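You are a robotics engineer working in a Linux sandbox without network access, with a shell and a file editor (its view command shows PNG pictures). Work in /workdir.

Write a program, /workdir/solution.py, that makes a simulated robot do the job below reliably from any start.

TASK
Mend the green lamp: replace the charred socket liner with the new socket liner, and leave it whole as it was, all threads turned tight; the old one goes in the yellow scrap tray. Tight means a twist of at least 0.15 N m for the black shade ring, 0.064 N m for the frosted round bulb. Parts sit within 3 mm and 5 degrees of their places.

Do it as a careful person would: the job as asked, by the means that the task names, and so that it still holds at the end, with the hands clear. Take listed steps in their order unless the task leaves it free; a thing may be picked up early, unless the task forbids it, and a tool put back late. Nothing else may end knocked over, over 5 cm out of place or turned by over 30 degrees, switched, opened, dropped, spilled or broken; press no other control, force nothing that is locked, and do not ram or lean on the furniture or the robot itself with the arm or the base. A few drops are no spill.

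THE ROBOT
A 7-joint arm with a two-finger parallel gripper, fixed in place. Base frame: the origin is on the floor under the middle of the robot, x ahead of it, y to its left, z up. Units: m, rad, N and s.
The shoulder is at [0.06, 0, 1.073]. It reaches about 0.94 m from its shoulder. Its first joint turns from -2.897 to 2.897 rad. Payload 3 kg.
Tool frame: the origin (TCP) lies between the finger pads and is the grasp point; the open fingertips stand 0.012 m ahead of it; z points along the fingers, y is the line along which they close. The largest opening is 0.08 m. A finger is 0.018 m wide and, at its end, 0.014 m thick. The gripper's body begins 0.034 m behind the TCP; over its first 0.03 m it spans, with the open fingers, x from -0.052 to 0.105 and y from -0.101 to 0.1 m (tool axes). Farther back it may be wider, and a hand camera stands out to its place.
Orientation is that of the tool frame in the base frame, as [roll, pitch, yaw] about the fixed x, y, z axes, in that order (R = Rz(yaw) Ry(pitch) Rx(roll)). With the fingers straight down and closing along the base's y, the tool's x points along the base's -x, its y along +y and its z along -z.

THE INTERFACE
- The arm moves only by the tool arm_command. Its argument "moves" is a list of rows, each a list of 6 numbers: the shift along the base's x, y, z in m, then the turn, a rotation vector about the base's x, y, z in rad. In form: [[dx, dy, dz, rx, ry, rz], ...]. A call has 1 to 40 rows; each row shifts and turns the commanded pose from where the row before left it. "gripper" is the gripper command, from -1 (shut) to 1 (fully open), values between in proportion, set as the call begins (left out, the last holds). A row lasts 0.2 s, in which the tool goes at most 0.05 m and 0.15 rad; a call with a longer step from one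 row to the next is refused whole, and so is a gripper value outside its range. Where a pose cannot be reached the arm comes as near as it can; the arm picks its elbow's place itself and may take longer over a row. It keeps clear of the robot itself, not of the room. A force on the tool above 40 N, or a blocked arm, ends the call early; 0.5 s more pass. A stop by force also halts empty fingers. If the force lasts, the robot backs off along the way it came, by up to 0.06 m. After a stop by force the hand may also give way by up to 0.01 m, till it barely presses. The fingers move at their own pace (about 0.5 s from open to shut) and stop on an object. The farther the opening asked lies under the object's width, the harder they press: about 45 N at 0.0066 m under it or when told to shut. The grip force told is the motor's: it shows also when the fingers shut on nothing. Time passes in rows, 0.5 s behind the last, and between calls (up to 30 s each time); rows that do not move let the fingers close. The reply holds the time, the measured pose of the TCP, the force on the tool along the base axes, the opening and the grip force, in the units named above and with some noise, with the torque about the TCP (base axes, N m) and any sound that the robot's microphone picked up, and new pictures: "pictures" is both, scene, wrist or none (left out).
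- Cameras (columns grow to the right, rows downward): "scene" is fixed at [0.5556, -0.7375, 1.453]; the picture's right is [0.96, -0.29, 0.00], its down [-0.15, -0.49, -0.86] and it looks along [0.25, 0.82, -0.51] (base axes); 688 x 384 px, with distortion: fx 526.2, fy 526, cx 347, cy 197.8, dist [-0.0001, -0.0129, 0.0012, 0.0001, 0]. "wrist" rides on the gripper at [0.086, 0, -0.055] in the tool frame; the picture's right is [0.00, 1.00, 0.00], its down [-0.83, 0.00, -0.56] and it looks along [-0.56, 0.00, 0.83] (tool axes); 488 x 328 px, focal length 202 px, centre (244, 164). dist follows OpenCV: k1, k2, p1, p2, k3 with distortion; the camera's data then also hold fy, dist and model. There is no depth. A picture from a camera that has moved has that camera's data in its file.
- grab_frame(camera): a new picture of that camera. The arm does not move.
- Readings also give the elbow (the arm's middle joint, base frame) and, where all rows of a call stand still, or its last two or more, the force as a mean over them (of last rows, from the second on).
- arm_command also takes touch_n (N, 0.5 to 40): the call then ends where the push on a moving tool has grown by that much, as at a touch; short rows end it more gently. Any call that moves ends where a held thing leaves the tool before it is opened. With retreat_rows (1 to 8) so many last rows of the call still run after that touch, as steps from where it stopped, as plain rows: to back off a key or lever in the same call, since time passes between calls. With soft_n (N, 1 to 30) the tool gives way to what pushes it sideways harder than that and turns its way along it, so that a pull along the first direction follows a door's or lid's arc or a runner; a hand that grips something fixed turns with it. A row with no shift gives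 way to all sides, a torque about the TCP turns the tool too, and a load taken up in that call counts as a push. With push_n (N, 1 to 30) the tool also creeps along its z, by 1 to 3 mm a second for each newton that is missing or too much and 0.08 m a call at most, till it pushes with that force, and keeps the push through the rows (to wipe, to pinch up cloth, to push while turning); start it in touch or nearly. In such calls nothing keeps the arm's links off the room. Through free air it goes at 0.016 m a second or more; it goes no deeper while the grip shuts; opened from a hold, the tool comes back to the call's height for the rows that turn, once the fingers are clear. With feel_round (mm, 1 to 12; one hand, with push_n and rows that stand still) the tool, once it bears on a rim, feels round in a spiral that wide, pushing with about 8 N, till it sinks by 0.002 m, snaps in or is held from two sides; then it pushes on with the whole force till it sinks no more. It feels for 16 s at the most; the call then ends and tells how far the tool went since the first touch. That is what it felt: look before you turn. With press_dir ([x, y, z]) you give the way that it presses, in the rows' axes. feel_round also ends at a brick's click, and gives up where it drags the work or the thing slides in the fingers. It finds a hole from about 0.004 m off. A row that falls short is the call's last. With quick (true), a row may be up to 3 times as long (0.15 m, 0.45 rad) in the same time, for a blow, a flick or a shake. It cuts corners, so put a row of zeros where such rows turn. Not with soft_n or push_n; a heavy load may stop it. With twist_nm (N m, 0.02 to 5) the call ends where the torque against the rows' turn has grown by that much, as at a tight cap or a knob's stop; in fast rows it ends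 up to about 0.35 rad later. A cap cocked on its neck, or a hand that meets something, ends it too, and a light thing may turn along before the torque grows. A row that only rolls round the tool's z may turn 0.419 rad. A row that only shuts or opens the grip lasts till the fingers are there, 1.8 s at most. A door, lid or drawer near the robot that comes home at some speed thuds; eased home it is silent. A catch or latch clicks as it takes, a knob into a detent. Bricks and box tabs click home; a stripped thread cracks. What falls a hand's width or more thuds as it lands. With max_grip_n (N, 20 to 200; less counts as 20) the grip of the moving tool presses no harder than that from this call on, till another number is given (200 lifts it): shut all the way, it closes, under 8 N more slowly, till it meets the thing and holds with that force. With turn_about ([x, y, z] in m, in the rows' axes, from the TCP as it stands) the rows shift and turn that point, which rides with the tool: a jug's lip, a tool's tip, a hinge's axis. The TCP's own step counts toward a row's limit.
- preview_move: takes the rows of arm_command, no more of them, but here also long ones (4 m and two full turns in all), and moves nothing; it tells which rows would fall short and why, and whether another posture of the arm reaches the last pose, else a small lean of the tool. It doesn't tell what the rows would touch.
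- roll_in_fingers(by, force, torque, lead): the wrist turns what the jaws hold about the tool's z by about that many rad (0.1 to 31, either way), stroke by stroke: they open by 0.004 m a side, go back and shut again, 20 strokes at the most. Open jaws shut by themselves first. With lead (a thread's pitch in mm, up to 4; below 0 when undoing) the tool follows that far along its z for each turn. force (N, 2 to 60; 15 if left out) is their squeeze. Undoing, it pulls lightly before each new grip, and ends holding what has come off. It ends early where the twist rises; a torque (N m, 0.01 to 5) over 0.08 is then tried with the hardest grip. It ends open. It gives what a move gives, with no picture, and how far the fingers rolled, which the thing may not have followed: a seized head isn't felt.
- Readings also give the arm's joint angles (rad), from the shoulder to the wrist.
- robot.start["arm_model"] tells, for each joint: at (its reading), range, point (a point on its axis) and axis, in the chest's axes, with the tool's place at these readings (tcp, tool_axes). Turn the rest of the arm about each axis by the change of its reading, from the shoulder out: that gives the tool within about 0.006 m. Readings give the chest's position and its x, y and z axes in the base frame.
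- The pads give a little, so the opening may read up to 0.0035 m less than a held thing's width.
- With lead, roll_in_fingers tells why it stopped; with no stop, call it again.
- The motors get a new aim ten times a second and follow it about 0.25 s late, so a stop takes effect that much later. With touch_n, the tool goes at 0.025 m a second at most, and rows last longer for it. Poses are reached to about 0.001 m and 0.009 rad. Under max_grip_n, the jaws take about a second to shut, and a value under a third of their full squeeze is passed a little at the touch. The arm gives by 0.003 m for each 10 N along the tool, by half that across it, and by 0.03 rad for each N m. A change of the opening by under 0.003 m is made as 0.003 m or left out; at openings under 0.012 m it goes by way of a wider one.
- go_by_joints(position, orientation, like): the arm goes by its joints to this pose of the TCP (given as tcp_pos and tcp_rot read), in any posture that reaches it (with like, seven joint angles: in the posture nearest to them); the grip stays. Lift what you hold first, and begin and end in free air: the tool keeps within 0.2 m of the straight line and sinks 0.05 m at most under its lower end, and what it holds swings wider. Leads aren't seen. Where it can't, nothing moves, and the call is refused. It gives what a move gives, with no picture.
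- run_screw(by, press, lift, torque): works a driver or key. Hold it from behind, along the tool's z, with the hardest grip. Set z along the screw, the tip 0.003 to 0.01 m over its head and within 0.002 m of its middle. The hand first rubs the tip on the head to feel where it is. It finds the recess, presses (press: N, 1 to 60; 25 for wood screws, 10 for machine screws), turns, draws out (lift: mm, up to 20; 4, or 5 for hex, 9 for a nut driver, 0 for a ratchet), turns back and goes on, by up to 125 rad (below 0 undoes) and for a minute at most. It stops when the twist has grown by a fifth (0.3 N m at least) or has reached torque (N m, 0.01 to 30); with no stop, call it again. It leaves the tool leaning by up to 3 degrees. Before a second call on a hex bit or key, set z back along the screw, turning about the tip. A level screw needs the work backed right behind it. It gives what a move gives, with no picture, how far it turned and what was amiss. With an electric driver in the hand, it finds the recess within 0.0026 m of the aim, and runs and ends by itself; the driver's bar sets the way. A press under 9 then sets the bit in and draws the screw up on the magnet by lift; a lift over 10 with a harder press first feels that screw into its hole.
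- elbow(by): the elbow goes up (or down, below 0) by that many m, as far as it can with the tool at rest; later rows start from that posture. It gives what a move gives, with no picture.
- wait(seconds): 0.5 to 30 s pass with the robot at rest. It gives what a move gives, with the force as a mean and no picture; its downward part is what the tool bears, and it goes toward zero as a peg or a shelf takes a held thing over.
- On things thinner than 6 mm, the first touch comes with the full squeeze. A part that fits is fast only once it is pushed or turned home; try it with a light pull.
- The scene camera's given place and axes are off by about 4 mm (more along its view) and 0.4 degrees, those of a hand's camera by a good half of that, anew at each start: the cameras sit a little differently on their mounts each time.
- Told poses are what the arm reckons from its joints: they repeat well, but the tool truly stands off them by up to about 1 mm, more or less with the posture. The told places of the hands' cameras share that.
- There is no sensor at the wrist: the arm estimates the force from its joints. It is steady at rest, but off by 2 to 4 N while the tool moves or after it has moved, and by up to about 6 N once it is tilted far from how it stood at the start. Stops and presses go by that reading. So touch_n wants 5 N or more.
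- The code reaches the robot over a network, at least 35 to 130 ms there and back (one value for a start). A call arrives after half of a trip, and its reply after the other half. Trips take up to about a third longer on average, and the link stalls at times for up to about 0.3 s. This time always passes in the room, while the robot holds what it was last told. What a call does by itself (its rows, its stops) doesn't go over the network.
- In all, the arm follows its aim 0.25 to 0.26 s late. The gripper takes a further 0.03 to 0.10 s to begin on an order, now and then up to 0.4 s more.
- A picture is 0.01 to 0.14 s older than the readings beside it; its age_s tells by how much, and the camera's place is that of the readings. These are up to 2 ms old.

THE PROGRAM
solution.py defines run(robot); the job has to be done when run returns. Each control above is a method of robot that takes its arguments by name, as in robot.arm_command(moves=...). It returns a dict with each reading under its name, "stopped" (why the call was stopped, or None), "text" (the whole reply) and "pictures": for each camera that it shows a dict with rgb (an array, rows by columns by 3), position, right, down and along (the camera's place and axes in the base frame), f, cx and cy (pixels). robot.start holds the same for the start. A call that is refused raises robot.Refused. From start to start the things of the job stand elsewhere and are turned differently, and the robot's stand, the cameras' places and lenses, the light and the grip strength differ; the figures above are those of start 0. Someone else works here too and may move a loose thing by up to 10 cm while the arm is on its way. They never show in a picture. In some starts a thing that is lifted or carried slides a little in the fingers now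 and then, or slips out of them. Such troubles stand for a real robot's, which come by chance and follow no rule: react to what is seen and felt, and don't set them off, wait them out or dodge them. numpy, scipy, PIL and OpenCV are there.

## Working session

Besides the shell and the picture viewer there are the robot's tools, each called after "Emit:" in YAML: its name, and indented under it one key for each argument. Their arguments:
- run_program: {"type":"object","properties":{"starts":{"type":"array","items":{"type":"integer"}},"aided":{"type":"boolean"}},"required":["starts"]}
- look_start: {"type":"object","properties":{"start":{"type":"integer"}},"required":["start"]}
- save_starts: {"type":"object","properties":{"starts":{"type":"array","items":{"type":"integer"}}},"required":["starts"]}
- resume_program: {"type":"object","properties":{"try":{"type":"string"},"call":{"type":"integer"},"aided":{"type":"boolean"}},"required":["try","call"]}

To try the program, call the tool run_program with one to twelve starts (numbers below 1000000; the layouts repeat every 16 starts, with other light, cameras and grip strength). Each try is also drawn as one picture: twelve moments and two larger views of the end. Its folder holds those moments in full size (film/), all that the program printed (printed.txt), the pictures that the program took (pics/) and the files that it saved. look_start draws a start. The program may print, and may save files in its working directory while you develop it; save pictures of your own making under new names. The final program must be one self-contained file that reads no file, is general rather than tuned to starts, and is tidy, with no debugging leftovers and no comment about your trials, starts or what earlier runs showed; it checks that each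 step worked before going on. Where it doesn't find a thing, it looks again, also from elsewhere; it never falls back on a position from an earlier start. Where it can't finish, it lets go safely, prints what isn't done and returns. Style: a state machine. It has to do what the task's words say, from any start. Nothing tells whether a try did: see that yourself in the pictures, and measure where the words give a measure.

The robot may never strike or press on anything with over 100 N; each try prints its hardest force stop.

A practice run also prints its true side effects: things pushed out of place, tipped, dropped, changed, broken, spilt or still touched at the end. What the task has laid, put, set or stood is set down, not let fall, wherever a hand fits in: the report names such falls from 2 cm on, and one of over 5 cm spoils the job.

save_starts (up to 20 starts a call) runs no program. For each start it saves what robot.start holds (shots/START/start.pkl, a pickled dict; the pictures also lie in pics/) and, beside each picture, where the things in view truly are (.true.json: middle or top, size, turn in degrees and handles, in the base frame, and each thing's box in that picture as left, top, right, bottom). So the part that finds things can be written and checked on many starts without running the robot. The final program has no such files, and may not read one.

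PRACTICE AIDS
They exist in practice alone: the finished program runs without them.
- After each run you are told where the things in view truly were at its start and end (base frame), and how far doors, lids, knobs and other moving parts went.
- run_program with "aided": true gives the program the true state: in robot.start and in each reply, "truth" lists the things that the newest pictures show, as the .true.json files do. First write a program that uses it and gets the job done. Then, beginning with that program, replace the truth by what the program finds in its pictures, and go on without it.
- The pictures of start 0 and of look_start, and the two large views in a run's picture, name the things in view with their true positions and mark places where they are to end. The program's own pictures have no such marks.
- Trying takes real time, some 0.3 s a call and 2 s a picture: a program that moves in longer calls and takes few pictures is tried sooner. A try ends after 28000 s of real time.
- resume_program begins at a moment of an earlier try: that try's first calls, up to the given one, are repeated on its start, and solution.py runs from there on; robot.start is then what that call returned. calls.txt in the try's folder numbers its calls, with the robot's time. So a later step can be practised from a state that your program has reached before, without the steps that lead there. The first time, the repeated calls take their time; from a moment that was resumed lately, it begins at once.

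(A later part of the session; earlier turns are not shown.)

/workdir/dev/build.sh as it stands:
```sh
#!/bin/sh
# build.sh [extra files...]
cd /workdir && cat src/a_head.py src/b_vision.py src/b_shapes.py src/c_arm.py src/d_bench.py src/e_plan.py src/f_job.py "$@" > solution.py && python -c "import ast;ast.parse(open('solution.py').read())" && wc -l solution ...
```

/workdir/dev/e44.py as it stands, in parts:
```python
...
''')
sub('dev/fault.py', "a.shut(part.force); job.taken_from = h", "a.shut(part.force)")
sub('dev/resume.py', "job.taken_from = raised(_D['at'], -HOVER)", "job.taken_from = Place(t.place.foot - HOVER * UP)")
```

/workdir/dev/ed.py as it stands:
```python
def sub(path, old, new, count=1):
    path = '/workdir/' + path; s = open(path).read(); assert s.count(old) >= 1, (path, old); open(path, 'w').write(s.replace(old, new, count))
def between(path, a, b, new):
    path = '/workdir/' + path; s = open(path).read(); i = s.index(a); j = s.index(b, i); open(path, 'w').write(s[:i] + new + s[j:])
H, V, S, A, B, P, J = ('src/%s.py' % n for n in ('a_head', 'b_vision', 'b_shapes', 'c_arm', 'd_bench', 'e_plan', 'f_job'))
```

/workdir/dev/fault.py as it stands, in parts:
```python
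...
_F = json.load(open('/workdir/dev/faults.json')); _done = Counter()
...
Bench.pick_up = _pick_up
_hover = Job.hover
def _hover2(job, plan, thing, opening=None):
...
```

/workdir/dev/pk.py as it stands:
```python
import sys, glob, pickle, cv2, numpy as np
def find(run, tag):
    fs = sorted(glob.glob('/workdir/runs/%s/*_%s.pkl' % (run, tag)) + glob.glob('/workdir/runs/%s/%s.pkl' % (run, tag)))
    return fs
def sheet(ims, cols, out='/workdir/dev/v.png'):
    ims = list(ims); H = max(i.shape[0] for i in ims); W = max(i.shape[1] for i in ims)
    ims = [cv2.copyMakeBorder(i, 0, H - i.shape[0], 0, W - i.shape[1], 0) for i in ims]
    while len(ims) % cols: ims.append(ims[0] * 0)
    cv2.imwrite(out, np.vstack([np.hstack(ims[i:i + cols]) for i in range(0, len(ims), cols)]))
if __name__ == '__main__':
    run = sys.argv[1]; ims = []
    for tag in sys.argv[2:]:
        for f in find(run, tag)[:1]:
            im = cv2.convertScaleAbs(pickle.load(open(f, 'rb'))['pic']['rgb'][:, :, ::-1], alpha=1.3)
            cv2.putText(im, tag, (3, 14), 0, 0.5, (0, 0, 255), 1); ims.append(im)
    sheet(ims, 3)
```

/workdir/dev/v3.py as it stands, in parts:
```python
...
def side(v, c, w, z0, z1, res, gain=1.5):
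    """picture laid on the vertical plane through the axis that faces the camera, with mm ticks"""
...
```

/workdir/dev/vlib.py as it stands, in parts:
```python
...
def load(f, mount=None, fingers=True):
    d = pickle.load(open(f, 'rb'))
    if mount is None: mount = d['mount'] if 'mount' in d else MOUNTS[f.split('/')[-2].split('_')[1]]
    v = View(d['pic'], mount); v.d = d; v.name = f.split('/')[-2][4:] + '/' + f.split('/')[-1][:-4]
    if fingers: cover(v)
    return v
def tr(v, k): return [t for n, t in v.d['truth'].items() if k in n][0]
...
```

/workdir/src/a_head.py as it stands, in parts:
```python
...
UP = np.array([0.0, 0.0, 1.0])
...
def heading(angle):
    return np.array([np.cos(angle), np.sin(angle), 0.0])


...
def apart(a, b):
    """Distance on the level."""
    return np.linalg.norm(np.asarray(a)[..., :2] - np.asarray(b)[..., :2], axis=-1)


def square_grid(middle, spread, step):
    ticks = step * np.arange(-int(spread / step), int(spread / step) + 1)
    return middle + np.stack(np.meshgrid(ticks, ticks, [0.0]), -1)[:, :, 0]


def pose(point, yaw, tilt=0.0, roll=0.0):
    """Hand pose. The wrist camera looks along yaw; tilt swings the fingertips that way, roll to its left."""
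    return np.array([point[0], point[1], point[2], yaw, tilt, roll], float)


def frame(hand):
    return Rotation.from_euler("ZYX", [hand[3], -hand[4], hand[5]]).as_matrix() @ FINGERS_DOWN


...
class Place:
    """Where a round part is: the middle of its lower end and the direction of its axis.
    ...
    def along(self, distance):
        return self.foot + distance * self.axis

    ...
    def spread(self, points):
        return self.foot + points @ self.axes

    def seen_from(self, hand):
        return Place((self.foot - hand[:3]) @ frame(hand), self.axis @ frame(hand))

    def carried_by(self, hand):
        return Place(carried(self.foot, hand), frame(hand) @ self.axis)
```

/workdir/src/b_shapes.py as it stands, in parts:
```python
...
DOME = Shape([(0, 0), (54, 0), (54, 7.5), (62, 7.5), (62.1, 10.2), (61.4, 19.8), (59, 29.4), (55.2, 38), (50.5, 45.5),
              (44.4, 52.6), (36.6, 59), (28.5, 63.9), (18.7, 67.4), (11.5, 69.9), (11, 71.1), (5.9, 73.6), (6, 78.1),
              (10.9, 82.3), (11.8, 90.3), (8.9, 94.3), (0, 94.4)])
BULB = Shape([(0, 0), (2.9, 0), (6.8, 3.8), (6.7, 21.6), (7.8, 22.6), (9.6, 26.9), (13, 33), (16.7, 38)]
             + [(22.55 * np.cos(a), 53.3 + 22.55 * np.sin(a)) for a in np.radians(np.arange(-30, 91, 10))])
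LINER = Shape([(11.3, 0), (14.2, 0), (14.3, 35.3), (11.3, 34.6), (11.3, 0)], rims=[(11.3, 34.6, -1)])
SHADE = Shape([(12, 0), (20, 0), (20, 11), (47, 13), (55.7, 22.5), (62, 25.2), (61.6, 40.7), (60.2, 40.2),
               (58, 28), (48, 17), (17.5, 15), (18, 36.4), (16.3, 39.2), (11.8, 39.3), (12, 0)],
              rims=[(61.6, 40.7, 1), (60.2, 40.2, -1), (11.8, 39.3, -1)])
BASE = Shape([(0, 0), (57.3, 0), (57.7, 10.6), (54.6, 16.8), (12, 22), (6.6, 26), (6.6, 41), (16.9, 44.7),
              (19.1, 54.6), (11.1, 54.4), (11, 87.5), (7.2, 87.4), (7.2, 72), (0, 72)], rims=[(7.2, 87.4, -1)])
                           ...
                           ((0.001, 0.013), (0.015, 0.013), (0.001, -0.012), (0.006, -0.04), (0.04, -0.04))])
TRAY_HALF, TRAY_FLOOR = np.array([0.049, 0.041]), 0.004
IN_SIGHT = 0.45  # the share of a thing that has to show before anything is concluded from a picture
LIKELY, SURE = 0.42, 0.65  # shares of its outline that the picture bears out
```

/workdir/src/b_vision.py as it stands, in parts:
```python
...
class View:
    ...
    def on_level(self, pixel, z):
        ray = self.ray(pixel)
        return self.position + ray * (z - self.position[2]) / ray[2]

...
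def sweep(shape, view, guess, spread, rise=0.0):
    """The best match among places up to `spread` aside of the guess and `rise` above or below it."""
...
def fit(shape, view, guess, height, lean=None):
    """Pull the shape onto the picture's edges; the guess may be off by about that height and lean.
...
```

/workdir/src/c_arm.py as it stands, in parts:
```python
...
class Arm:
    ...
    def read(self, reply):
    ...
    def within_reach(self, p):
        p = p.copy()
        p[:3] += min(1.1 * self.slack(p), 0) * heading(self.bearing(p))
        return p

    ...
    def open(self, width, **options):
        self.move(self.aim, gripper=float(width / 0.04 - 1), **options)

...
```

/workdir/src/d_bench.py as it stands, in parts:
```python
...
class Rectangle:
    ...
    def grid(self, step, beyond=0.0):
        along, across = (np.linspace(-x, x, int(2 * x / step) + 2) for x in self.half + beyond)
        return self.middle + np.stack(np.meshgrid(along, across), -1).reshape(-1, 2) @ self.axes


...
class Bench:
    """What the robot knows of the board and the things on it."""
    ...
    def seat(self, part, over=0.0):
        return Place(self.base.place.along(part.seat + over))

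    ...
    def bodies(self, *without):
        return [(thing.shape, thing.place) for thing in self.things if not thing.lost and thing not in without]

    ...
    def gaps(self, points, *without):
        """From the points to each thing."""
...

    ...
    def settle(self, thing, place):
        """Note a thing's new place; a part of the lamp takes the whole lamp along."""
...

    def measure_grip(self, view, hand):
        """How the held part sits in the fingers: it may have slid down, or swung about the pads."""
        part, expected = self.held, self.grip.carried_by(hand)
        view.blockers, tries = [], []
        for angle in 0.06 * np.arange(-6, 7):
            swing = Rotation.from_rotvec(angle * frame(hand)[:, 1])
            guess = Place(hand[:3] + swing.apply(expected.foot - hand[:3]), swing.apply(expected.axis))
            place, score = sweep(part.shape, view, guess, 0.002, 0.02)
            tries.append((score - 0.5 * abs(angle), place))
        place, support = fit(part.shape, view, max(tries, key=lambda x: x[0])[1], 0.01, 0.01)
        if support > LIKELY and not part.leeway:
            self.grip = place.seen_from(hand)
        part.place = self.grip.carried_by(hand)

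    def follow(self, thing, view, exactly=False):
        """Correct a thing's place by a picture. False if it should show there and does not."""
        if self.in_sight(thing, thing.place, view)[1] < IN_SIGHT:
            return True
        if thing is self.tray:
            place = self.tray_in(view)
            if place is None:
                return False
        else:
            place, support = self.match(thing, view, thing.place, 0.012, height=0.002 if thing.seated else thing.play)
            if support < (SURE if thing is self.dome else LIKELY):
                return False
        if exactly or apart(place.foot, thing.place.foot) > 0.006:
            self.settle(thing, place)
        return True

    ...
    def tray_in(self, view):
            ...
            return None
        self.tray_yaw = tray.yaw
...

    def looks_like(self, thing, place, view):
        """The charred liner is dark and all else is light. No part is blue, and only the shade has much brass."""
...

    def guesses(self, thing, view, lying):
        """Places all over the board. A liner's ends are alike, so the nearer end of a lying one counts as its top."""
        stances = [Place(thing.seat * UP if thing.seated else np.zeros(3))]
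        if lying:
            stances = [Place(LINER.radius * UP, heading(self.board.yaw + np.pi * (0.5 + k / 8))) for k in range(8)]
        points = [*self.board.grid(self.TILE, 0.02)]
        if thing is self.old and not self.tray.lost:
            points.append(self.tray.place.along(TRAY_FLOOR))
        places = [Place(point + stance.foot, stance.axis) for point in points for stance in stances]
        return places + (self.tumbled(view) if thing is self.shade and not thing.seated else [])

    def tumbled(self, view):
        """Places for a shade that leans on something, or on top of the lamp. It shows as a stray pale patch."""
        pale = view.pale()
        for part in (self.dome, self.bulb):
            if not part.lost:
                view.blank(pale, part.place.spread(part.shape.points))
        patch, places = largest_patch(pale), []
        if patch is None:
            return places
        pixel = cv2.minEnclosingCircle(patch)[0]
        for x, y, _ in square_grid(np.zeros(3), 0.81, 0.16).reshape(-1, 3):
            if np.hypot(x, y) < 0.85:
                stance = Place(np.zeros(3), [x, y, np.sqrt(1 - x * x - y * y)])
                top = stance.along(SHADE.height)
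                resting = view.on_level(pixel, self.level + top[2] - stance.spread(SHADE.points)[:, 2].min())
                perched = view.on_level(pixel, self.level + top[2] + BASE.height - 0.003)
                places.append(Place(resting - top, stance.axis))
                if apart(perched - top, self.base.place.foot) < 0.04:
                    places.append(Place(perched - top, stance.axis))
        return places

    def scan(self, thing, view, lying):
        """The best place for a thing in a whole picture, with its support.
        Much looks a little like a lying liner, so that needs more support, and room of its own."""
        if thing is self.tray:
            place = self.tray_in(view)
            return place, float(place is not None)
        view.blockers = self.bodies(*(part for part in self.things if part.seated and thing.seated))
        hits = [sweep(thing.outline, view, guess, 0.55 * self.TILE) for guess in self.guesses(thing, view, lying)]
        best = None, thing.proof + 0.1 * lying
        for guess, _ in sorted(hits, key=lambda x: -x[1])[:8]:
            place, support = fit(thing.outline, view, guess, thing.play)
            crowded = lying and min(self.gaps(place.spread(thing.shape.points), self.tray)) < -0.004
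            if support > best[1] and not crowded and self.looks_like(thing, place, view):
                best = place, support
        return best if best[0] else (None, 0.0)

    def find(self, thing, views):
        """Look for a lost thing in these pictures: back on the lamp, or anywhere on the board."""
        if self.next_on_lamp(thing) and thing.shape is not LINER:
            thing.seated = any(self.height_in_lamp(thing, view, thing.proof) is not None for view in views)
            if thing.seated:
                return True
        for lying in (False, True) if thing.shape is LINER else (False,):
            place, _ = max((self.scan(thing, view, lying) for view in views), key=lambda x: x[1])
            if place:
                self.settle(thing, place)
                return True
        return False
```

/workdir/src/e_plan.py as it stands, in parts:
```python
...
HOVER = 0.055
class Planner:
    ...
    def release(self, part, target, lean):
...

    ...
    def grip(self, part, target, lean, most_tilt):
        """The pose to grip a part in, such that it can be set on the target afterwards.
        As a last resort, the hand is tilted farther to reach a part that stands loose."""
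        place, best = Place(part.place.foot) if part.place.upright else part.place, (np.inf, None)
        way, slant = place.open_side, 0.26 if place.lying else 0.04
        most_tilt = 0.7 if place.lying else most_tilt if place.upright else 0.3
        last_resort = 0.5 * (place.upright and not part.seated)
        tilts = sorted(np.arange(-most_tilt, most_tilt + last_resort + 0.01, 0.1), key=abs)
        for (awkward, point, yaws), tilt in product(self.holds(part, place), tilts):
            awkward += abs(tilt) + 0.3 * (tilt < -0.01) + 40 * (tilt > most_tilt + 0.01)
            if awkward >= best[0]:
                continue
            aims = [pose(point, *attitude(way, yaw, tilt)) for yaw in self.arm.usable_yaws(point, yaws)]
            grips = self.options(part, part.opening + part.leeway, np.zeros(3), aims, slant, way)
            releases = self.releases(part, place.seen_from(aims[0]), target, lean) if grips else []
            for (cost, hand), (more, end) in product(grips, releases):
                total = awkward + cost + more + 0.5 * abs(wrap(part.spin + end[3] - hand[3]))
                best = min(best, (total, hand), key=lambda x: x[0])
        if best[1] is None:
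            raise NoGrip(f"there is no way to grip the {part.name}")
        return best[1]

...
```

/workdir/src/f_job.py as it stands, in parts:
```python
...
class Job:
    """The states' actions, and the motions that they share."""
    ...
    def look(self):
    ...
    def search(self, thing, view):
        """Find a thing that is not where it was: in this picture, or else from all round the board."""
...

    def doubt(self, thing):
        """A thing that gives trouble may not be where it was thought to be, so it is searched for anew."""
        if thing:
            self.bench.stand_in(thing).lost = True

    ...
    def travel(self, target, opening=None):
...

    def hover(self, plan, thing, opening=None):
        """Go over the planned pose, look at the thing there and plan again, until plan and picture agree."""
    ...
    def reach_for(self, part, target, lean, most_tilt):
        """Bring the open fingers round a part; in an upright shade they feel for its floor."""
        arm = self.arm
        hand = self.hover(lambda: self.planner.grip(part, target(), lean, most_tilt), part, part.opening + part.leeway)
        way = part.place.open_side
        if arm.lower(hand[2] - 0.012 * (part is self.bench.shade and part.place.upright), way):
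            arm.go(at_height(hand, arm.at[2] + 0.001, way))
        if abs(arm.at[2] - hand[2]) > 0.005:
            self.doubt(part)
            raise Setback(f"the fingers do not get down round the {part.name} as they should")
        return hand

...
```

```bash
cd /workdir/dev; cat > v37.py <<'EOF'
from vlib import *
import multiprocessing as mp
SH={'dome':DOME,'bulb':BULB,'shade':SHADE,'charred liner':LINER,'new liner':LINER}
KEY={'dome':'dome','bulb':'bulb','shade':'shade','charred liner':'charred','new liner':'new'}
def old(shape,view,hand,expected):
    tries=[]
    for angle in 0.06*np.arange(-6,7):
        swing=Rotation.from_rotvec(angle*frame(hand)[:,1])
        guess=Place(hand[:3]+swing.apply(expected.foot-hand[:3]),swing.apply(expected.axis))
        place,score=sweep(shape,view,guess,0.002,0.02); tries.append((score-0.5*abs(angle),place))
    return fit(shape,view,max(tries,key=lambda x:x[0])[1],0.01,0.01)
def new(shape,view,hand,expected,spread=0.001,px=0.25):
    tries=[]
    for aside,ahead in product(0.06*np.arange(-3,4),0.06*np.arange(-6,7)):
        swing=Rotation.from_rotvec(frame(hand)@[aside,ahead,0])
        guess=Place(hand[:3]+swing.apply(expected.foot-hand[:3]),swing.apply(expected.axis))
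        place,score=sweep(shape,view,guess,spread,0.02); tries.append((score-0.5*abs(ahead)-px*abs(aside),place))
    return fit(shape,view,max(tries,key=lambda x:x[0])[1],0.01,0.01)
def one(f):
    cv2.setNumThreads(1)
    v=load(f,fingers=False); d=v.d; b=d['beliefs'][d['held']]; s=SH[d['held']]
    rng=np.random.default_rng(len(f)+int(f.split('/')[-1][:2]))
    E=Place(b[0]+np.r_[rng.normal(0,0.0007,2),rng.normal(0,0.002)],b[1]); t=tr(v,KEY[d['held']])
    out=[]
    for fn in (old,new):
        t0=time.time(); p,sup=fn(s,v,d['at'],E); out.append((np.degrees(p.lean),sup,(p.along(s.height/2)-t['centre'])[:2]*1000,p.foot,time.time()-t0))
    return f,d['held'],t['tilt'],out
if __name__=='__main__':
    fs=[]
    for f in sorted(glob.glob('/workdir/runs/*/*.pkl')):
        try: d=pickle.load(open(f,'rb'))
        except Exception: continue
        if isinstance(d,dict) and d.get('held') and 'beliefs' in d and any(KEY[d['held']] in n for n in d.get('now',[])): fs.append(f)
    print(len(fs))
    import random; random.seed(1); pick=random.sample(fs,260)+[f for f in fs if '114_start75/5' in f or '114_start79/5' in f or '114_start79/62' in f]
    with mp.Pool(2) as p: R=p.map(one,pick)
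    pickle.dump(R,open('r37.pkl','wb'))
    for k in SH:
        r=[x for x in R if x[1]==k]
        for i,nm in enumerate(('old','new')):
            e=np.array([abs(x[3][i][0]-x[2]) for x in r]); print(k,len(r),nm,'lean err mean %.2f max %.1f'%(e.mean(),e.max()),'sup %.2f'%np.mean([x[3][i][1] for x in r]),'t %.1f'%np.mean([x[3][i][4] for x in r]))
    for f,k,tilt,(a,b) in R:
        if np.linalg.norm(a[3]-b[3])>0.001: print(f[14:],k,'true',tilt,'old %.1f %.2f'%a[:2],a[2],'new %.1f %.2f'%b[:2],b[2],'dfoot',(b[3]-a[3])*1000)
EOF
timeout 570 python v37.py
```

```text
952
dome 62 old lean err mean 0.86 max 13.5 sup 0.77 t 0.8
dome 62 new lean err mean 0.31 max 0.9 sup 0.79 t 2.3
bulb 83 old lean err mean 1.18 max 7.0 sup 0.83 t 0.5
bulb 83 new lean err mean 0.67 max 3.2 sup 0.85 t 1.5
shade 67 old lean err mean 0.26 max 0.7 sup 0.74 t 1.9
shade 67 new lean err mean 0.26 max 0.7 sup 0.74 t 4.2
charred liner 31 old lean err mean 0.66 max 4.7 sup 0.65 t 0.6
charred liner 31 new lean err mean 1.17 max 7.9 sup 0.65 t 1.6
new liner 32 old lean err mean 0.41 max 1.0 sup 0.84 t 0.6
new liner 32 new lean err mean 0.41 max 1.0 sup 0.84 t 1.7
030_start20/14_bulb_out.pkl bulb true 1 old 0.4 0.85 [-0.82  0.93] new 3.0 0.72 [-1.13  1.36] dfoot [-1.3   1.88  0.15]
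089_start75/14_bulb_out.pkl bulb true 1 old 1.4 0.94 [0.01 0.21] new 3.6 0.83 [-0.09  0.69] dfoot [-0.34  1.97  0.15]
114_start79/60_dome_on.pkl dome true 23 old 13.3 0.27 [-0.36  5.41] new 23.9 0.85 [-0.63 -0.3 ] dfoot [ -2.4  -14.21  16.58]
095_start64/06_old_liner_out.pkl charred liner true 90 old 90.1 0.37 [1.79 0.33] new 83.7 0.48 [0.05 0.39] dfoot [-1.54  0.21 -0.27]
096_start64/05_old_liner_out.pkl charred liner true 89 old 90.1 0.62 [-0.41  0.46] new 83.6 0.47 [-1.04 -2.1 ] dfoot [ 3.02 -1.99 -1.3 ]
098_start64/06_old_liner_out.pkl charred liner true 86 old 90.7 0.38 [-13.36   5.03] new 93.9 0.34 [-11.79   1.16] dfoot [-0.33 -4.01  0.24]
094_start71/05_old_liner_out.pkl charred liner true 90 old 90.0 0.53 [ 2.16 -1.68] new 92.0 0.48 [2.07 0.2 ] dfoot [-1.68  3.38  0.92]
038_start40/14_bulb_out.pkl bulb true 1 old 1.3 0.88 [-1.08  0.87] new 4.2 0.73 [-1.47  1.51] dfoot [-1.41  2.31  0.14]
114_start75/56_bulb_in.pkl bulb true 6 old 3.6 0.75 [-1.76  0.49] new 6.6 0.94 [0.   0.64] dfoot [6.23 0.56 0.25]
114_start75/52_bulb_in.pkl bulb true 7 old 0.0 0.77 [-1.62 -0.11] new 6.8 0.93 [-0.16  0.89] dfoot [5.13 3.54 0.38]
114_start75/51_bulb_in.pkl bulb true 7 old 3.0 0.64 [1.3  0.77] new 6.7 0.82 [ 0.2  -0.26] dfoot [-3.96 -3.46  0.26]
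114_start75/52_bulb_in.pkl bulb true 7 old 0.0 0.77 [-1.62 -0.11] new 6.8 0.93 [-0.16  0.89] dfoot [5.13 3.54 0.38]
114_start75/53_bulb_in.pkl bulb true 6 old 0.1 0.72 [-1.89  0.27] new 6.7 0.95 [-0.47  1.23] dfoot [5.08 3.32 0.36]
114_start75/54_bulb_in.pkl bulb true 6 old 0.2 0.73 [-1.53 -0.17] new 6.6 0.93 [-0.12  0.78] dfoot [4.92 3.37 0.38]
114_start75/55_bulb_in.pkl bulb true 6 old 0.1 0.74 [-1.63  0.24] new 6.3 0.94 [-0.26  1.08] dfoot [4.84 3.01 0.34]
114_start75/56_bulb_in.pkl bulb true 6 old 3.6 0.75 [-1.76  0.49] new 6.6 0.94 [0.   0.64] dfoot [6.23 0.56 0.25]
114_start75/57_bulb_in.pkl bulb true 6 old 3.6 0.75 [-1.9   0.36] new 6.4 0.92 [-0.19  0.35] dfoot [5.99 0.06 0.22]
114_start75/58_bulb_in.pkl bulb true 6 old 0.3 0.78 [-1.28 -0.42] new 6.4 0.92 [0.11 0.34] dfoot [4.86 2.83 0.35]
114_start75/59_bulb_in.pkl bulb true 6 old 0.7 0.74 [-1.15  0.6 ] new 5.2 0.86 [-0.02  1.18] dfoot [3.82 2.04 0.24]
114_start79/59_dome_on.pkl dome true 14 old 0.7 0.26 [1.26 7.95] new 14.6 0.83 [-0.59  0.44] dfoot [ -5.67 -18.53  15.76]
114_start79/62_dome_on.pkl dome true 14 old 0.5 0.26 [1.57 8.46] new 14.7 0.85 [-0.54  0.21] dfoot [ -5.92 -19.14  16.22]
```

```bash
cd /workdir/dev; python - <<'EOF'
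s=open('v37.py').read()
a=s.index('def new('); b=s.index('def one(')
s=s[:a]+'''def new(shape,view,hand,expected,spread=0.001):
    tries=[]
    for aside,ahead in product(0.06*np.arange(-3,4),0.06*np.arange(-6,7)):
        swing=Rotation.from_rotvec(frame(hand)@[aside,ahead,0])
        guess=Place(hand[:3]+swing.apply(expected.foot-hand[:3]),swing.apply(expected.axis))
        place,score=sweep(shape,view,guess,spread,0.02); tries.append((score-0.5*np.hypot(ahead,aside),place))
    fits=[fit(shape,view,p,0.01,0.01) for _,p in sorted(tries,key=lambda x:-x[0])[:6]]
    return max(fits,key=lambda x:x[1]-0.5*np.linalg.norm(x[0].axis-expected.axis))
'''+s[b:]
s=s.replace("random.sample(fs,260)","random.sample(fs,230)")
open('v38.py','w').write(s)
EOF
timeout 575 python v38.py
```

```text
952
dome 59 old lean err mean 0.89 max 13.5 sup 0.76 t 0.8
dome 59 new lean err mean 0.31 max 0.9 sup 0.79 t 2.5
bulb 74 old lean err mean 1.24 max 7.0 sup 0.82 t 0.5
bulb 74 new lean err mean 0.60 max 2.0 sup 0.85 t 1.6
shade 58 old lean err mean 0.26 max 0.7 sup 0.74 t 1.9
shade 58 new lean err mean 0.26 max 0.7 sup 0.74 t 4.4
charred liner 25 old lean err mean 0.74 max 4.7 sup 0.65 t 0.6
charred liner 25 new lean err mean 1.17 max 7.0 sup 0.66 t 1.6
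new liner 29 old lean err mean 0.38 max 0.9 sup 0.84 t 0.6
new liner 29 new lean err mean 0.38 max 0.9 sup 0.84 t 1.8
047_start11/19_bulb_out.pkl bulb true 0 old 0.8 0.55 [ 1.3  -0.64] new 2.0 0.70 [ 1.22 -0.66] dfoot [-1.3   1.3   0.11]
114_start79/60_dome_on.pkl dome true 23 old 13.3 0.27 [-0.36  5.41] new 23.9 0.85 [-0.63 -0.3 ] dfoot [ -2.4  -14.21  16.58]
095_start64/06_old_liner_out.pkl charred liner true 90 old 90.1 0.37 [1.79 0.33] new 86.1 0.59 [ 0.23 -0.04] dfoot [-1.75 -0.37  0.38]
096_start64/05_old_liner_out.pkl charred liner true 89 old 90.1 0.62 [-0.41  0.46] new 85.1 0.55 [-0.12 -1.24] dfoot [ 2.25 -1.3  -1.44]
094_start71/05_old_liner_out.pkl charred liner true 90 old 90.0 0.53 [ 2.16 -1.68] new 92.0 0.48 [2.07 0.2 ] dfoot [-1.68  3.38  0.92]
114_start75/56_bulb_in.pkl bulb true 6 old 3.6 0.75 [-1.76  0.49] new 6.6 0.94 [0.   0.64] dfoot [6.23 0.56 0.25]
114_start75/52_bulb_in.pkl bulb true 7 old 0.0 0.77 [-1.62 -0.11] new 6.8 0.93 [-0.16  0.89] dfoot [5.13 3.54 0.38]
114_start75/51_bulb_in.pkl bulb true 7 old 3.0 0.64 [1.3  0.77] new 6.8 0.82 [ 0.19 -0.26] dfoot [-3.84 -3.58  0.32]
114_start75/52_bulb_in.pkl bulb true 7 old 0.0 0.77 [-1.62 -0.11] new 6.8 0.93 [-0.16  0.89] dfoot [5.13 3.54 0.38]
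114_start75/53_bulb_in.pkl bulb true 6 old 0.1 0.72 [-1.89  0.27] new 6.7 0.95 [-0.47  1.23] dfoot [5.08 3.32 0.36]
114_start75/54_bulb_in.pkl bulb true 6 old 0.2 0.73 [-1.53 -0.17] new 6.6 0.93 [-0.12  0.78] dfoot [4.92 3.37 0.38]
114_start75/55_bulb_in.pkl bulb true 6 old 0.1 0.74 [-1.63  0.24] new 6.3 0.94 [-0.27  1.08] dfoot [4.92 2.89 0.32]
114_start75/56_bulb_in.pkl bulb true 6 old 3.6 0.75 [-1.76  0.49] new 6.6 0.94 [0.   0.64] dfoot [6.23 0.56 0.25]
114_start75/57_bulb_in.pkl bulb true 6 old 3.6 0.75 [-1.9   0.36] new 6.4 0.92 [-0.19  0.35] dfoot [5.99 0.06 0.22]
114_start75/58_bulb_in.pkl bulb true 6 old 0.3 0.78 [-1.28 -0.42] new 6.4 0.92 [0.11 0.34] dfoot [4.86 2.83 0.35]
114_start75/59_bulb_in.pkl bulb true 6 old 0.7 0.74 [-1.15  0.6 ] new 5.6 0.91 [0.05 1.24] dfoot [3.97 2.41 0.3 ]
114_start79/59_dome_on.pkl dome true 14 old 0.7 0.26 [1.26 7.95] new 14.6 0.83 [-0.59  0.44] dfoot [ -5.67 -18.53  15.76]
114_start79/62_dome_on.pkl dome true 14 old 0.5 0.26 [1.57 8.46] new 14.7 0.85 [-0.54  0.21] dfoot [ -5.92 -19.14  16.22]
```

```bash
cd /workdir/dev; cat > v39.py <<'EOF'
from vlib import *
axes=[np.array([x,y,np.sqrt(1-x*x-y*y)]) for x,y,_ in square_grid(np.zeros(3),0.65,0.16).reshape(-1,3) if np.hypot(x,y)<0.7]
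print(len(axes))
for n in range(63,74):
    v=load(glob.glob('/workdir/runs/114_start79/%d_*.pkl'%n)[0]); L=v.d['beliefs']['lamp'][0]; t=tr(v,'dome')
    v.blockers=[]
    t0=time.time()
    hits=[sweep(DOME,v,Place(L+0.087*UP,a),0.033) for a in axes]
    out=[]
    for g,s in sorted(hits,key=lambda x:-x[1])[:8]:
        p,sup=fit(DOME,v,g,0.005); out.append((sup,p,s))
    sup,p,s=max(out,key=lambda x:x[0])
    print(n,'%.1fs'%(time.time()-t0),'sup %.2f sweep %.2f lean %.0f'%(sup,s,np.degrees(p.lean)),p.axis,(p.along(0.047)-t['centre'])*1000,(p.foot-L)*1000,[round(o[0],2) for o in out])
EOF
python v39.py
```

```text
61
63 4.4s sup 0.94 sweep 0.37 lean 28 [0.15 0.45 0.88] [-0.38 -1.03 -0.69] [ -3.9  -13.09  95.39] [np.float32(0.44), np.float32(0.4), np.float32(0.43), np.float32(0.94), np.float32(0.48), np.float32(0.28), np.float32(0.36), np.float32(0.41)]
64 1.9s sup 0.89 sweep 0.58 lean 27 [0.14 0.43 0.89] [-0.93 -1.81 -1.05] [ -3.81 -13.05  94.51] [np.float32(0.87), np.float32(0.89), np.float32(0.88), np.float32(0.67), np.float32(0.54), np.float32(0.53), np.float32(0.41), np.float32(0.47)]
65 1.5s sup 0.87 sweep 0.43 lean 28 [0.13 0.44 0.89] [-1.9  -2.05 -1.  ] [ -4.51 -13.99  94.87] [np.float32(0.87), np.float32(0.66), np.float32(0.52), np.float32(0.6), np.float32(0.67), np.float32(0.87), np.float32(0.56), np.float32(0.51)]
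66 1.2s sup 0.89 sweep 0.53 lean 28 [0.15 0.44 0.88] [-1.16 -1.55 -1.64] [ -4.51 -13.48  94.34] [np.float32(0.89), np.float32(0.69), np.float32(0.67), np.float32(0.66), np.float32(0.6), np.float32(0.8), np.float32(0.71), np.float32(0.75)]
67 2.5s sup 0.83 sweep 0.54 lean 22 [0.14 0.35 0.93] [-0.73 -4.04  0.86] [ -3.8  -11.66  94.89] [np.float32(0.78), np.float32(0.83), np.float32(0.77), np.float32(0.83), np.float32(0.76), np.float32(0.8), np.float32(0.83), np.float32(0.82)]
68 0.5s sup 0.99 sweep 0.67 lean 42 [-0.45 -0.49  0.75] [-17.96 -27.79 -15.84] [ 6.81  3.95 86.5 ] [np.float32(0.82), np.float32(0.99), np.float32(0.83), np.float32(0.76), np.float32(0.82), np.float32(0.76), np.float32(0.99), np.float32(0.99)]
69 1.8s sup 0.82 sweep 0.50 lean 28 [0.15 0.45 0.88] [ 0.43 -0.97 -0.94] [ -3.07 -13.    95.12] [np.float32(0.8), np.float32(0.53), np.float32(0.82), np.float32(0.61), np.float32(0.68), np.float32(0.56), np.float32(0.53), np.float32(0.47)]
70 1.3s sup 0.89 sweep 0.57 lean 27 [0.16 0.43 0.89] [ 0.67 -1.51 -1.31] [ -3.07 -12.77  94.41] [np.float32(0.88), np.float32(0.89), np.float32(0.6), np.float32(0.69), np.float32(0.55), np.float32(0.86), np.float32(0.61), np.float32(0.69)]
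71 2.7s sup 0.98 sweep 0.57 lean 28 [0.15 0.45 0.88] [-0.37 -1.25 -1.07] [ -3.66 -13.56  95.09] [np.float32(0.69), np.float32(0.62), np.float32(0.98), np.float32(0.53), np.float32(0.57), np.float32(0.56), np.float32(0.55), np.float32(0.53)]
72 0.1s sup 0.00 sweep 0.00 lean 41 [-0.16 -0.64  0.75] [-11.07 -39.01 -15.21] [ 0.  0. 87.] [0.0, 0.0, 0.0, 0.0, 0.0, 0.0, 0.0, 0.0]
73 0.1s sup 0.00 sweep 0.00 lean 41 [-0.16 -0.64  0.75] [-11.07 -39.01 -15.21] [ 0.  0. 87.] [0.0, 0.0, 0.0, 0.0, 0.0, 0.0, 0.0, 0.0]
```

```bash
cd /workdir; cp -r src dev/src_bak5; cd dev; cat > e47.py <<'EOF'
from ed import *
between(B, '''    def measure_grip(self, view, hand):''', '''    def follow(self''', '''    def measure_grip(self, view, hand):
        """How the held part sits in the fingers: it may have slid down, or swung either way between the pads."""
        part, expected = self.held, self.grip.carried_by(hand)
        view.blockers, hits = [], []
        for aside, ahead in product(0.06 * np.arange(-3, 4), 0.06 * np.arange(-6, 7)):
            swing = Rotation.from_rotvec(frame(hand) @ [aside, ahead, 0.0])
            guess = Place(hand[:3] + swing.apply(expected.foot - hand[:3]), swing.apply(expected.axis))
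            place, score = sweep(part.shape, view, guess, 0.001, 0.02)
            hits.append((place, score - 0.5 * swing.magnitude()))
        fits = [fit(part.shape, view, guess, 0.01, 0.01) for guess, _ in sorted(hits, key=lambda x: -x[1])[:6]]
        place, support = max(fits, key=lambda x: x[1] - 0.5 * np.linalg.norm(x[0].axis - expected.axis))
        if support > LIKELY and not part.leeway:
            self.grip = place.seen_from(hand)
        part.place = self.grip.carried_by(hand)

''')
between(B, '''    def guesses(self, thing, view, lying):''', '''    def tumbled(''', '''    def guesses(self, thing, view, fallen):
        """Places all over the board, or for a fallen dome those askew on the lamp.
        A liner's ends are alike, so the nearer end of a fallen one counts as its top."""
        if fallen and thing is self.dome:
            return [Place(self.seat(thing).foot, axis) for axis in LEANS]
        stances = [Place(thing.seat * UP if thing.seated else np.zeros(3))]
        if fallen:
            stances = [Place(LINER.radius * UP, heading(self.board.yaw + np.pi * (0.5 + k / 8))) for k in range(8)]
        points = [*self.board.grid(self.TILE, 0.02)]
        if thing is self.old and not self.tray.lost:
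            points.append(self.tray.place.along(TRAY_FLOOR))
        places = [Place(point + stance.foot, stance.axis) for point in points for stance in stances]
        return places + (self.tumbled(view) if thing is self.shade and not thing.seated else [])

''')
between(B, '''        for x, y, _ in square_grid(np.zeros(3), 0.81, 0.16)''', '''        return places

    def scan''', '''        for axis in LEANS:
            top, lowest = SHADE.height * axis, Place(np.zeros(3), axis).spread(SHADE.points)[:, 2].min()
            resting = view.on_level(pixel, self.level + top[2] - lowest)
            perched = view.on_level(pixel, self.level + top[2] + BASE.height - 0.003)
            places.append(Place(resting - top, axis))
            if apart(perched - top, self.base.place.foot) < 0.04:
                places.append(Place(perched - top, axis))
''')
between(B, '''    def scan(self''', '''    def find(self''', '''    def scan(self, thing, view, fallen):
        """The best place for a thing in a whole picture, with its support.
        Much looks a little like a fallen thing, so that needs more support, and if it lies, room of its own."""
        if thing is self.tray:
            place = self.tray_in(view)
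            return place, float(place is not None)
        view.blockers = self.bodies(*(part for part in self.things if part.seated and thing.seated))
        hits = [sweep(thing.outline, view, guess, 0.55 * self.TILE) for guess in self.guesses(thing, view, fallen)]
        best = None, thing.proof + 0.1 * fallen
        for guess, _ in sorted(hits, key=lambda x: -x[1])[:8]:
            place, support = fit(thing.outline, view, guess, thing.play)
            crowded = place.lying and min(self.gaps(place.spread(thing.shape.points), self.tray)) < -0.004
            if support > best[1] and not crowded and self.looks_like(thing, place, view):
                best = place, support
        return best if best[0] else (None, 0.0)

''')
sub(B, '''        for lying in (False, True) if thing.shape is LINER else (False,):
            place, _ = max((self.scan(thing, view, lying) for view in views), key=lambda x: x[1])
''', '''        for fallen in (False, True) if thing.shape in (LINER, DOME) and not thing.seated else (False,):
            place, _ = max((self.scan(thing, view, fallen) for view in views), key=lambda x: x[1])
''')
sub(S, '''TRAY_HALF, TRAY_FLOOR''', '''LEANS = [np.array([x, y, np.sqrt(1 - x * x - y * y)])
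         for x, y in product(0.16 * np.arange(-5, 6), repeat=2) if np.hypot(x, y) < 0.85]
TRAY_HALF, TRAY_FLOOR''')
sub(J, '''    def doubt(self, thing):''', '''    def peek_past_dome(self):
        """The dome in the fingers hides what is under it, so the lamp is looked at from the side."""
        arm, bench = self.arm, self.bench
        over, aside = bench.seat(bench.dome, bench.dome.grip + HOVER).foot, heading(arm.aim[3] + np.pi / 2)
        over = over + np.copysign(0.13, aside @ (arm.aim[:3] - over)) * aside
        self.travel(arm.within_reach(pose(over, *arm.aim[3:])))
        view = self.look()
        if not bench.follow(bench.shade, view):
            self.search(bench.shade, view)

    def doubt(self, thing):''')
sub(J, '''        arm = self.arm
        hand = self.hover(lambda: self.planner.release(part, target(), lean), onto)
''', '''        arm = self.arm
        if part is self.bench.dome and onto:
            self.peek_past_dome()
        hand = self.hover(lambda: self.planner.release(part, target(), lean), onto)
''')
EOF
python e47.py; cat > v40.py <<'EOF'
from vlib import *
import multiprocessing as mp
def bench_of(v):
    B=Bench.__new__(Bench); run=v.name.split('/')[0]
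    return B
def make(run,cache={}):
    if run not in cache:
        fs=sorted(glob.glob('/workdir/runs/%s/*_survey.pkl'%run)); last=pickle.load(open(sorted(glob.glob('/workdir/runs/%s/*_dome_off.pkl'%run))[0],'rb'))
        cache[run]=Place(last['beliefs']['lamp'][0]+0.087*UP),[load(f,last['mount']) for f in fs]
    return Bench(*cache[run])
def setup(run,v):
    B=make(run)
    for t in B.things:
        if t.name in v.d['beliefs']:
            f,a,s,l=v.d['beliefs'][t.name]; t.place,t.seated,t.lost=Place(f,a),s,l
    return B
def one(f):
    cv2.setNumThreads(1)
    run=f.split('/')[-2]; v=load(f); B=setup(run,v); B.dome.lost=True; B.dome.seated=False
    p,s=B.scan(B.dome,v,True)
    return f,p and (np.degrees(p.lean),(p.foot-B.base.place.foot)*1000),s
if __name__=='__main__':
    fs=[glob.glob('/workdir/runs/114_start79/%d_*.pkl'%n)[0] for n in range(63,72)]
    with mp.Pool(2) as p:
        for r in p.map(one,fs): print(r)
        print('negatives')
        fs=[glob.glob('/workdir/runs/114_start83/%d_*.pkl'%n)[0] for n in range(59,68)]
        for run in sorted(os.listdir('/workdir/runs')):
            if run[:3]>='080' and glob.glob('/workdir/runs/%s/*_survey.pkl'%run) and glob.glob('/workdir/runs/%s/*_dome_off.pkl'%run):
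                for f in sorted(glob.glob('/workdir/runs/%s/*.pkl'%run)):
                    if any(k in f for k in ('bulb_out','ring_tight','bulb_in','dome_on','shade_on')):
                        d=pickle.load(open(f,'rb'))
                        if not d['held'] and apart(d['beliefs']['dome'][0],d['beliefs']['lamp'][0])>0.1: fs.append(f)
        import random; random.seed(0); fs=fs[:9]+random.sample(fs[9:],min(150,len(fs)-9)); print(len(fs))
        for r in p.map(one,fs):
            if r[1]: print(r)
EOF
timeout 570 python v40.py
```

```text
('/workdir/runs/114_start79/63_dome_on.pkl', (np.float64(28.108608918631024), array([ -3.9 , -13.09,  95.39])), np.float32(0.9363978))
('/workdir/runs/114_start79/64_dome_on.pkl', (np.float64(26.772565034760895), array([ -3.81, -13.05,  94.51])), np.float32(0.88625336))
('/workdir/runs/114_start79/65_dome_on.pkl', (np.float64(27.55289145329882), array([ -4.51, -13.99,  94.85])), np.float32(0.88586175))
('/workdir/runs/114_start79/66_dome_on.pkl', (np.float64(27.931084694942776), array([ -4.63, -13.4 ,  94.4 ])), np.float32(0.95292723))
('/workdir/runs/114_start79/67_dome_on.pkl', (np.float64(22.28319006265363), array([ -3.8 , -11.66,  94.89])), np.float32(0.830571))
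('/workdir/runs/114_start79/68_dome_on.pkl', None, 0.0)
('/workdir/runs/114_start79/69_dome_on.pkl', (np.float64(28.058774281314648), array([ -3.07, -13.  ,  95.12])), np.float32(0.822725))
('/workdir/runs/114_start79/70_dome_on.pkl', (np.float64(27.23467911190111), array([ -3.15, -12.7 ,  94.35])), np.float32(0.9106084))
('/workdir/runs/114_start79/71_dome_on.pkl', (np.float64(28.335036788554664), array([ -3.66, -13.56,  95.1 ])), np.float32(0.98443305))
negatives
159
```

```bash
cd /workdir; cat dev/resume.py; cat dev/queue.json; sed -n '340,346p' runs/114_start79/calls.txt | cut -c1-200; sed -n '232,238p' runs/114_start75/calls.txt | cut -c1-200
```

```text
# ---- dev harness: restore the job from a look of an earlier run, slip at a distance, run some states
import json, glob, os
_q = json.load(open('/workdir/dev/queue.json')); _Q = _q.pop(0); json.dump(_q, open('/workdir/dev/queue.json', 'w'))
print('CASE', _Q)
def _load(f):
    d = pickle.load(open(f, 'rb')); v = View(d['pic'], _D['mount'])
    for side in (1, -1): v.blank(v.clear, carried((FINGER_OUTLINE + [0, d['w'] / 2, 0]) * [1, side, 1], d['at']))
    return v
_f = glob.glob('/workdir/runs/%s/%02d_*.pkl' % (_Q['run'], _Q['look']))[0]; _D = pickle.load(open(_f, 'rb'))
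_init = Job.__init__
class _Stop(BaseException): pass
def _restore(job, robot):
    if 'arm_model' not in robot.start: robot.start['arm_model'] = pickle.load(open('/workdir/shots/0/start.pkl', 'rb'))['arm_model']
    _init(job, robot); job.start[2] = 1.07; job.mount = _D['mount']; _S['job'] = job
    views = [_load(f) for f in sorted(glob.glob('/workdir/runs/%s/*_survey.pkl' % _Q['run']))]
    b = job.bench = Bench(Place(_D['beliefs']['lamp'][0] + 0.087 * UP), views); job.planner = Planner(job.arm, b)
    for t in b.things:
        foot, axis, t.seated, t.lost = _D['beliefs'][t.name]; t.place = Place(foot, axis)
        if t.name == _D['held']: b.held, b.grip = t, t.place.seen_from(_D['at']); t.spin -= _D['at'][3]; job.taken_from = Place(t.place.foot - HOVER * UP)
    slips = list(_Q.get('slips', [])); travelled = [0.0]; real = job.arm.robot
    class Slippy:
        def __getattr__(s, name): return getattr(real, name)
        def arm_command(s, moves, **k):
            if b.held and slips and 'touch_n' not in k:
                m = np.array(moves); d = np.linalg.norm(m[:, :3], axis=1); c = travelled[0] + np.cumsum(d); travelled[0] = c[-1]
                if c[-1] > slips[0]:
                    i = int(np.argmax(c > slips[0])); part = m[i] * (1 - (c[i] - slips[0]) / d[i]); slips.pop(0); travelled[0] = 0
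                    real.arm_command(moves=m[:i].tolist() + [part.tolist()], **k); w = job.arm.width
                    r = real.arm_command(moves=[(m[i] * 0.2).tolist()] + [[0.0] * 6] * 4, gripper=(w + 0.006) / 0.04 - 1)
                    r = dict(real.arm_command(moves=[[0.0] * 6], gripper=-1.0)); r['stopped'] = 'the held thing left the tool (emulated)'
                    real.wait(seconds=2); g = real.grab_frame(camera='scene'); key = dict(shade='shell', dome='dome', bulb='bulb').get(b.held.name, b.held.name.split()[0])
                    L = b.base.place.foot; T = {t['name']: t for t in (g.get('truth') or []) + (real.grab_frame(camera='wrist').get('truth') or []) if 'size' in t and 'centre' in t}
                    for n, t in T.items():
                        if key in n or t['tilt'] and not any(x in n for x in ('plug', 'shade')): print('LANDED', n, np.round([(t['centre'] - L) @ _U, (t['centre'] - L) @ _V, t['centre'][2] - 0.751], 3), 'tilt', t['tilt'], 'hand', np.round([(r['tcp_pos'] - L) @ _U, (r['tcp_pos'] - L) @ _V], 3))
                    return r
            return real.arm_command(moves=moves, **k)
    job.arm.robot = Slippy()
Job.__init__ = _restore
_names = [s.name.lower() for s in State]; _first = _names.index(_Q.get('state', _D['tag'])); _last = _names.index(_Q.get('until', _names[_first]))
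for _n in _names[:_first] + _names[_last + 1:]: setattr(Job, _n, lambda job: None)
if _Q.get('pictures'):
    def _pics(job, thing, view):
        L = job.bench.base.place.foot; u = (L - job.bench.board.middle) @ job.bench.board.axes[0]; side = job.bench.tray_side() @ job.bench.board.axes[0]
        for along, back, turn in ((0.0, 0.14, 0.0), (0.18 * side * (1 if thing is job.bench.old else -1), 0.14, 0.0)):
            job.travel(job.lookout(job.bench.board, along, back, turn)); job.look()
        raise _Stop()
    Job.search = _pics
_run2 = run
def run(robot):
    with suppress(_Stop): _run2(robot)
[{"run": "089_start69", "look": 21, "slips": [0.03], "until": "check"}]340 677.7 s arm_command
341 678.8 s arm_command
342 680.2 s arm_command
343 680.3 s grab_frame
344 684.1 s arm_command
345 684.1 s grab_frame
346 687.9 s arm_command
232 443.2 s arm_command
233 444.8 s arm_command
234 444.9 s grab_frame
235 450.7 s arm_command
236 450.7 s grab_frame
237 451.8 s arm_command
238 454.8 s arm_command
```

```bash
cd /workdir; python - <<'EOF'
s=open('dev/fault.py').read()
a=s.index('_hover = Job.hover')
s=s[:a]+'''def _shift(job, thing):
    state = _S['state']; tag = '%s:%s' % (state, thing and thing.name)
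    if tag in _F.get('moved', []) and not _done[tag]:
        _done[tag] += 1; rng = np.random.default_rng(int(abs(job.start[0]) * 1e5) + len(tag))
        d = heading(rng.uniform(0, 6.3)) * rng.uniform(0.02, 0.1); job.bench.settle(thing, Place((job.bench.base if thing.seated else thing).place.foot + d))
        print('MOVED', tag, d.round(3)); _S['say']('MOVED', tag, d.round(3))
_hover, _peek = Job.hover, Job.peek_past_dome
def _hover2(job, plan, thing, opening=None):
    _shift(job, thing); return _hover(job, plan, thing, opening)
def _peek2(job):
    _shift(job, job.bench.base); _peek(job)
Job.hover, Job.peek_past_dome = _hover2, _peek2
'''
open('dev/fault.py','w').write(s)
EOF
echo '[{"run":"114_start79","look":63,"until":"check"}]' > dev/queue.json; sh dev/build.sh dev/hook.py dev/resume.py
```

```text
1514 solution.py
```

Emit:
resume_program:
  try: "114_start79"
  call: 343
  aided: true

```text
start 79: the program ran to its end; ended at 755 s after 27 calls; force stops 0; side effects: none; picture: runs/115_start79/film.png
truly, at the start (base frame, m): new socket liner middle [0.506, 0.619, 0.768], turned -64.0 degrees; green enamel shade middle [0.636, 0.509, 0.831], turned -45.0 degrees; opal lamp dome middle [0.636, 0.509, 0.886], turned -45.0 degrees; yellow scrap tray top [0.783, 0.348, 0.755], turned 45.0 degrees
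truly, at the end (base frame, m): green enamel shade middle [0.636, 0.51, 0.831], turned -60.0 degrees; opal lamp dome middle [0.639, 0.517, 0.888], turned -30.0 degrees; brass socket shell middle [0.636, 0.51, 0.825], turned -60.0 degrees; black shade ring middle [0.636, 0.51, 0.827], turned -68.0 degrees; frosted round bulb middle [0.636, 0.51, 0.861], turned 86.0 degrees; charred socket liner middle [0.784, 0.348, 0.772], turned -45.0 degrees; yellow scrap tray top [0.784, 0.348, 0.755], turned 45.0 degrees; green lamp base middle [0.636, 0.51, 0.795], turned -46.0 degrees; lamp repair board middle [0.682, 0.569, 0.754], turned -45.0 degrees; brown lamp plug middle [0.781, 0.495, 0.758], turned 45.0 degrees; brown lamp cord middle [0.826, 0.477, 0.754]; yellow scrap tray middle [0.784, 0.348, 0.762], turned -45.0 degrees
CASE {'run': '114_start79', 'look': 63, 'until': 'check'}
t=682 dome_on searched dome: [0.635 0.509 0.843] -> [0.632 0.495 0.846] lean 0.49
t=682 Trying to put the dome back: there is no way to grip the dome
t=694 dome_on searched dome: [0.632 0.495 0.846] -> [0.631 0.495 0.846] lean 0.49
t=694 Trying to put the dome back: there is no way to grip the dome
t=703 dome_on searched dome: [0.631 0.495 0.846] -> [0.631 0.495 0.846] lean 0.49
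t=703 Trying to put the dome back: there is no way to grip the dome
t=711 dome_on searched dome: [0.631 0.495 0.846] -> [0.631 0.495 0.846] lean 0.49
t=711 Trying to put the dome back: there is no way to grip the dome
t=719 dome_on searched dome: [0.631 0.495 0.846] -> [0.631 0.495 0.846] lean 0.49
t=719 Trying to put the dome back: there is no way to grip the dome
t=727 dome_on searched dome: [0.631 0.495 0.846] -> [0.631 0.495 0.846] lean 0.49
t=727 Trying to put the dome back: there is no way to grip the dome
t=736 dome_on searched dome: [0.631 0.495 0.846] -> [0.631 0.495 0.846] lean 0.49
t=736 Trying to put the dome back: there is no way to grip the dome
t=745 dome_on searched dome: [0.631 0.495 0.846] -> [0.631 0.495 0.846] lean 0.49
t=745 Trying to put the dome back: there is no way to grip the dome
Not done: put the dome back; check the lamp and the tray
t=754 calls 27 pics 8
```

```bash
cd /workdir/dev; cat > e48.py <<'EOF'
from ed import *
sub(P, "most_tilt = 0.7 if place.lying else most_tilt if place.upright else 0.3", "most_tilt = 0.7 if place.lying else most_tilt if place.upright else max(most_tilt, 0.3)")
EOF
python e48.py; cd ..; echo '[{"run":"114_start79","look":63,"until":"check"}]' > dev/queue.json; sh dev/build.sh dev/hook.py dev/resume.py
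```

```text
1514 solution.py
```

Emit:
resume_program:
  try: "114_start79"
  call: 343
  aided: true

```text
start 79: the program ran to its end; ended at 720 s after 21 calls; force stops 0; side effects: none; picture: runs/116_start79/film.png
truly, at the start (base frame, m): new socket liner middle [0.506, 0.619, 0.768], turned -64.0 degrees; green enamel shade middle [0.636, 0.509, 0.831], turned -45.0 degrees; opal lamp dome middle [0.636, 0.509, 0.886], turned -45.0 degrees; yellow scrap tray top [0.783, 0.348, 0.755], turned 45.0 degrees
truly, at the end (base frame, m): green enamel shade middle [0.636, 0.51, 0.831], turned -60.0 degrees; opal lamp dome middle [0.636, 0.509, 0.886], turned -27.0 degrees; charred socket liner middle [0.784, 0.348, 0.772], turned -45.0 degrees; yellow scrap tray top [0.784, 0.348, 0.755], turned 45.0 degrees; green lamp base middle [0.636, 0.51, 0.795], turned -46.0 degrees; yellow scrap tray middle [0.784, 0.348, 0.762], turned -45.0 degrees; brown lamp plug middle [0.781, 0.494, 0.758], turned 45.0 degrees; lamp repair board middle [0.682, 0.569, 0.754], turned -45.0 degrees; brown lamp cord middle [0.826, 0.477, 0.754]
CASE {'run': '114_start79', 'look': 63, 'until': 'check'}
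t=682 dome_on searched dome: [0.635 0.509 0.843] -> [0.632 0.495 0.846] lean 0.49
t=720 check searched dome: [0.635 0.508 0.837] -> [0.635 0.508 0.837] lean 0.00
The lamp is mended, and the charred liner is in the scrap tray.
t=720 calls 21 pics 7
```

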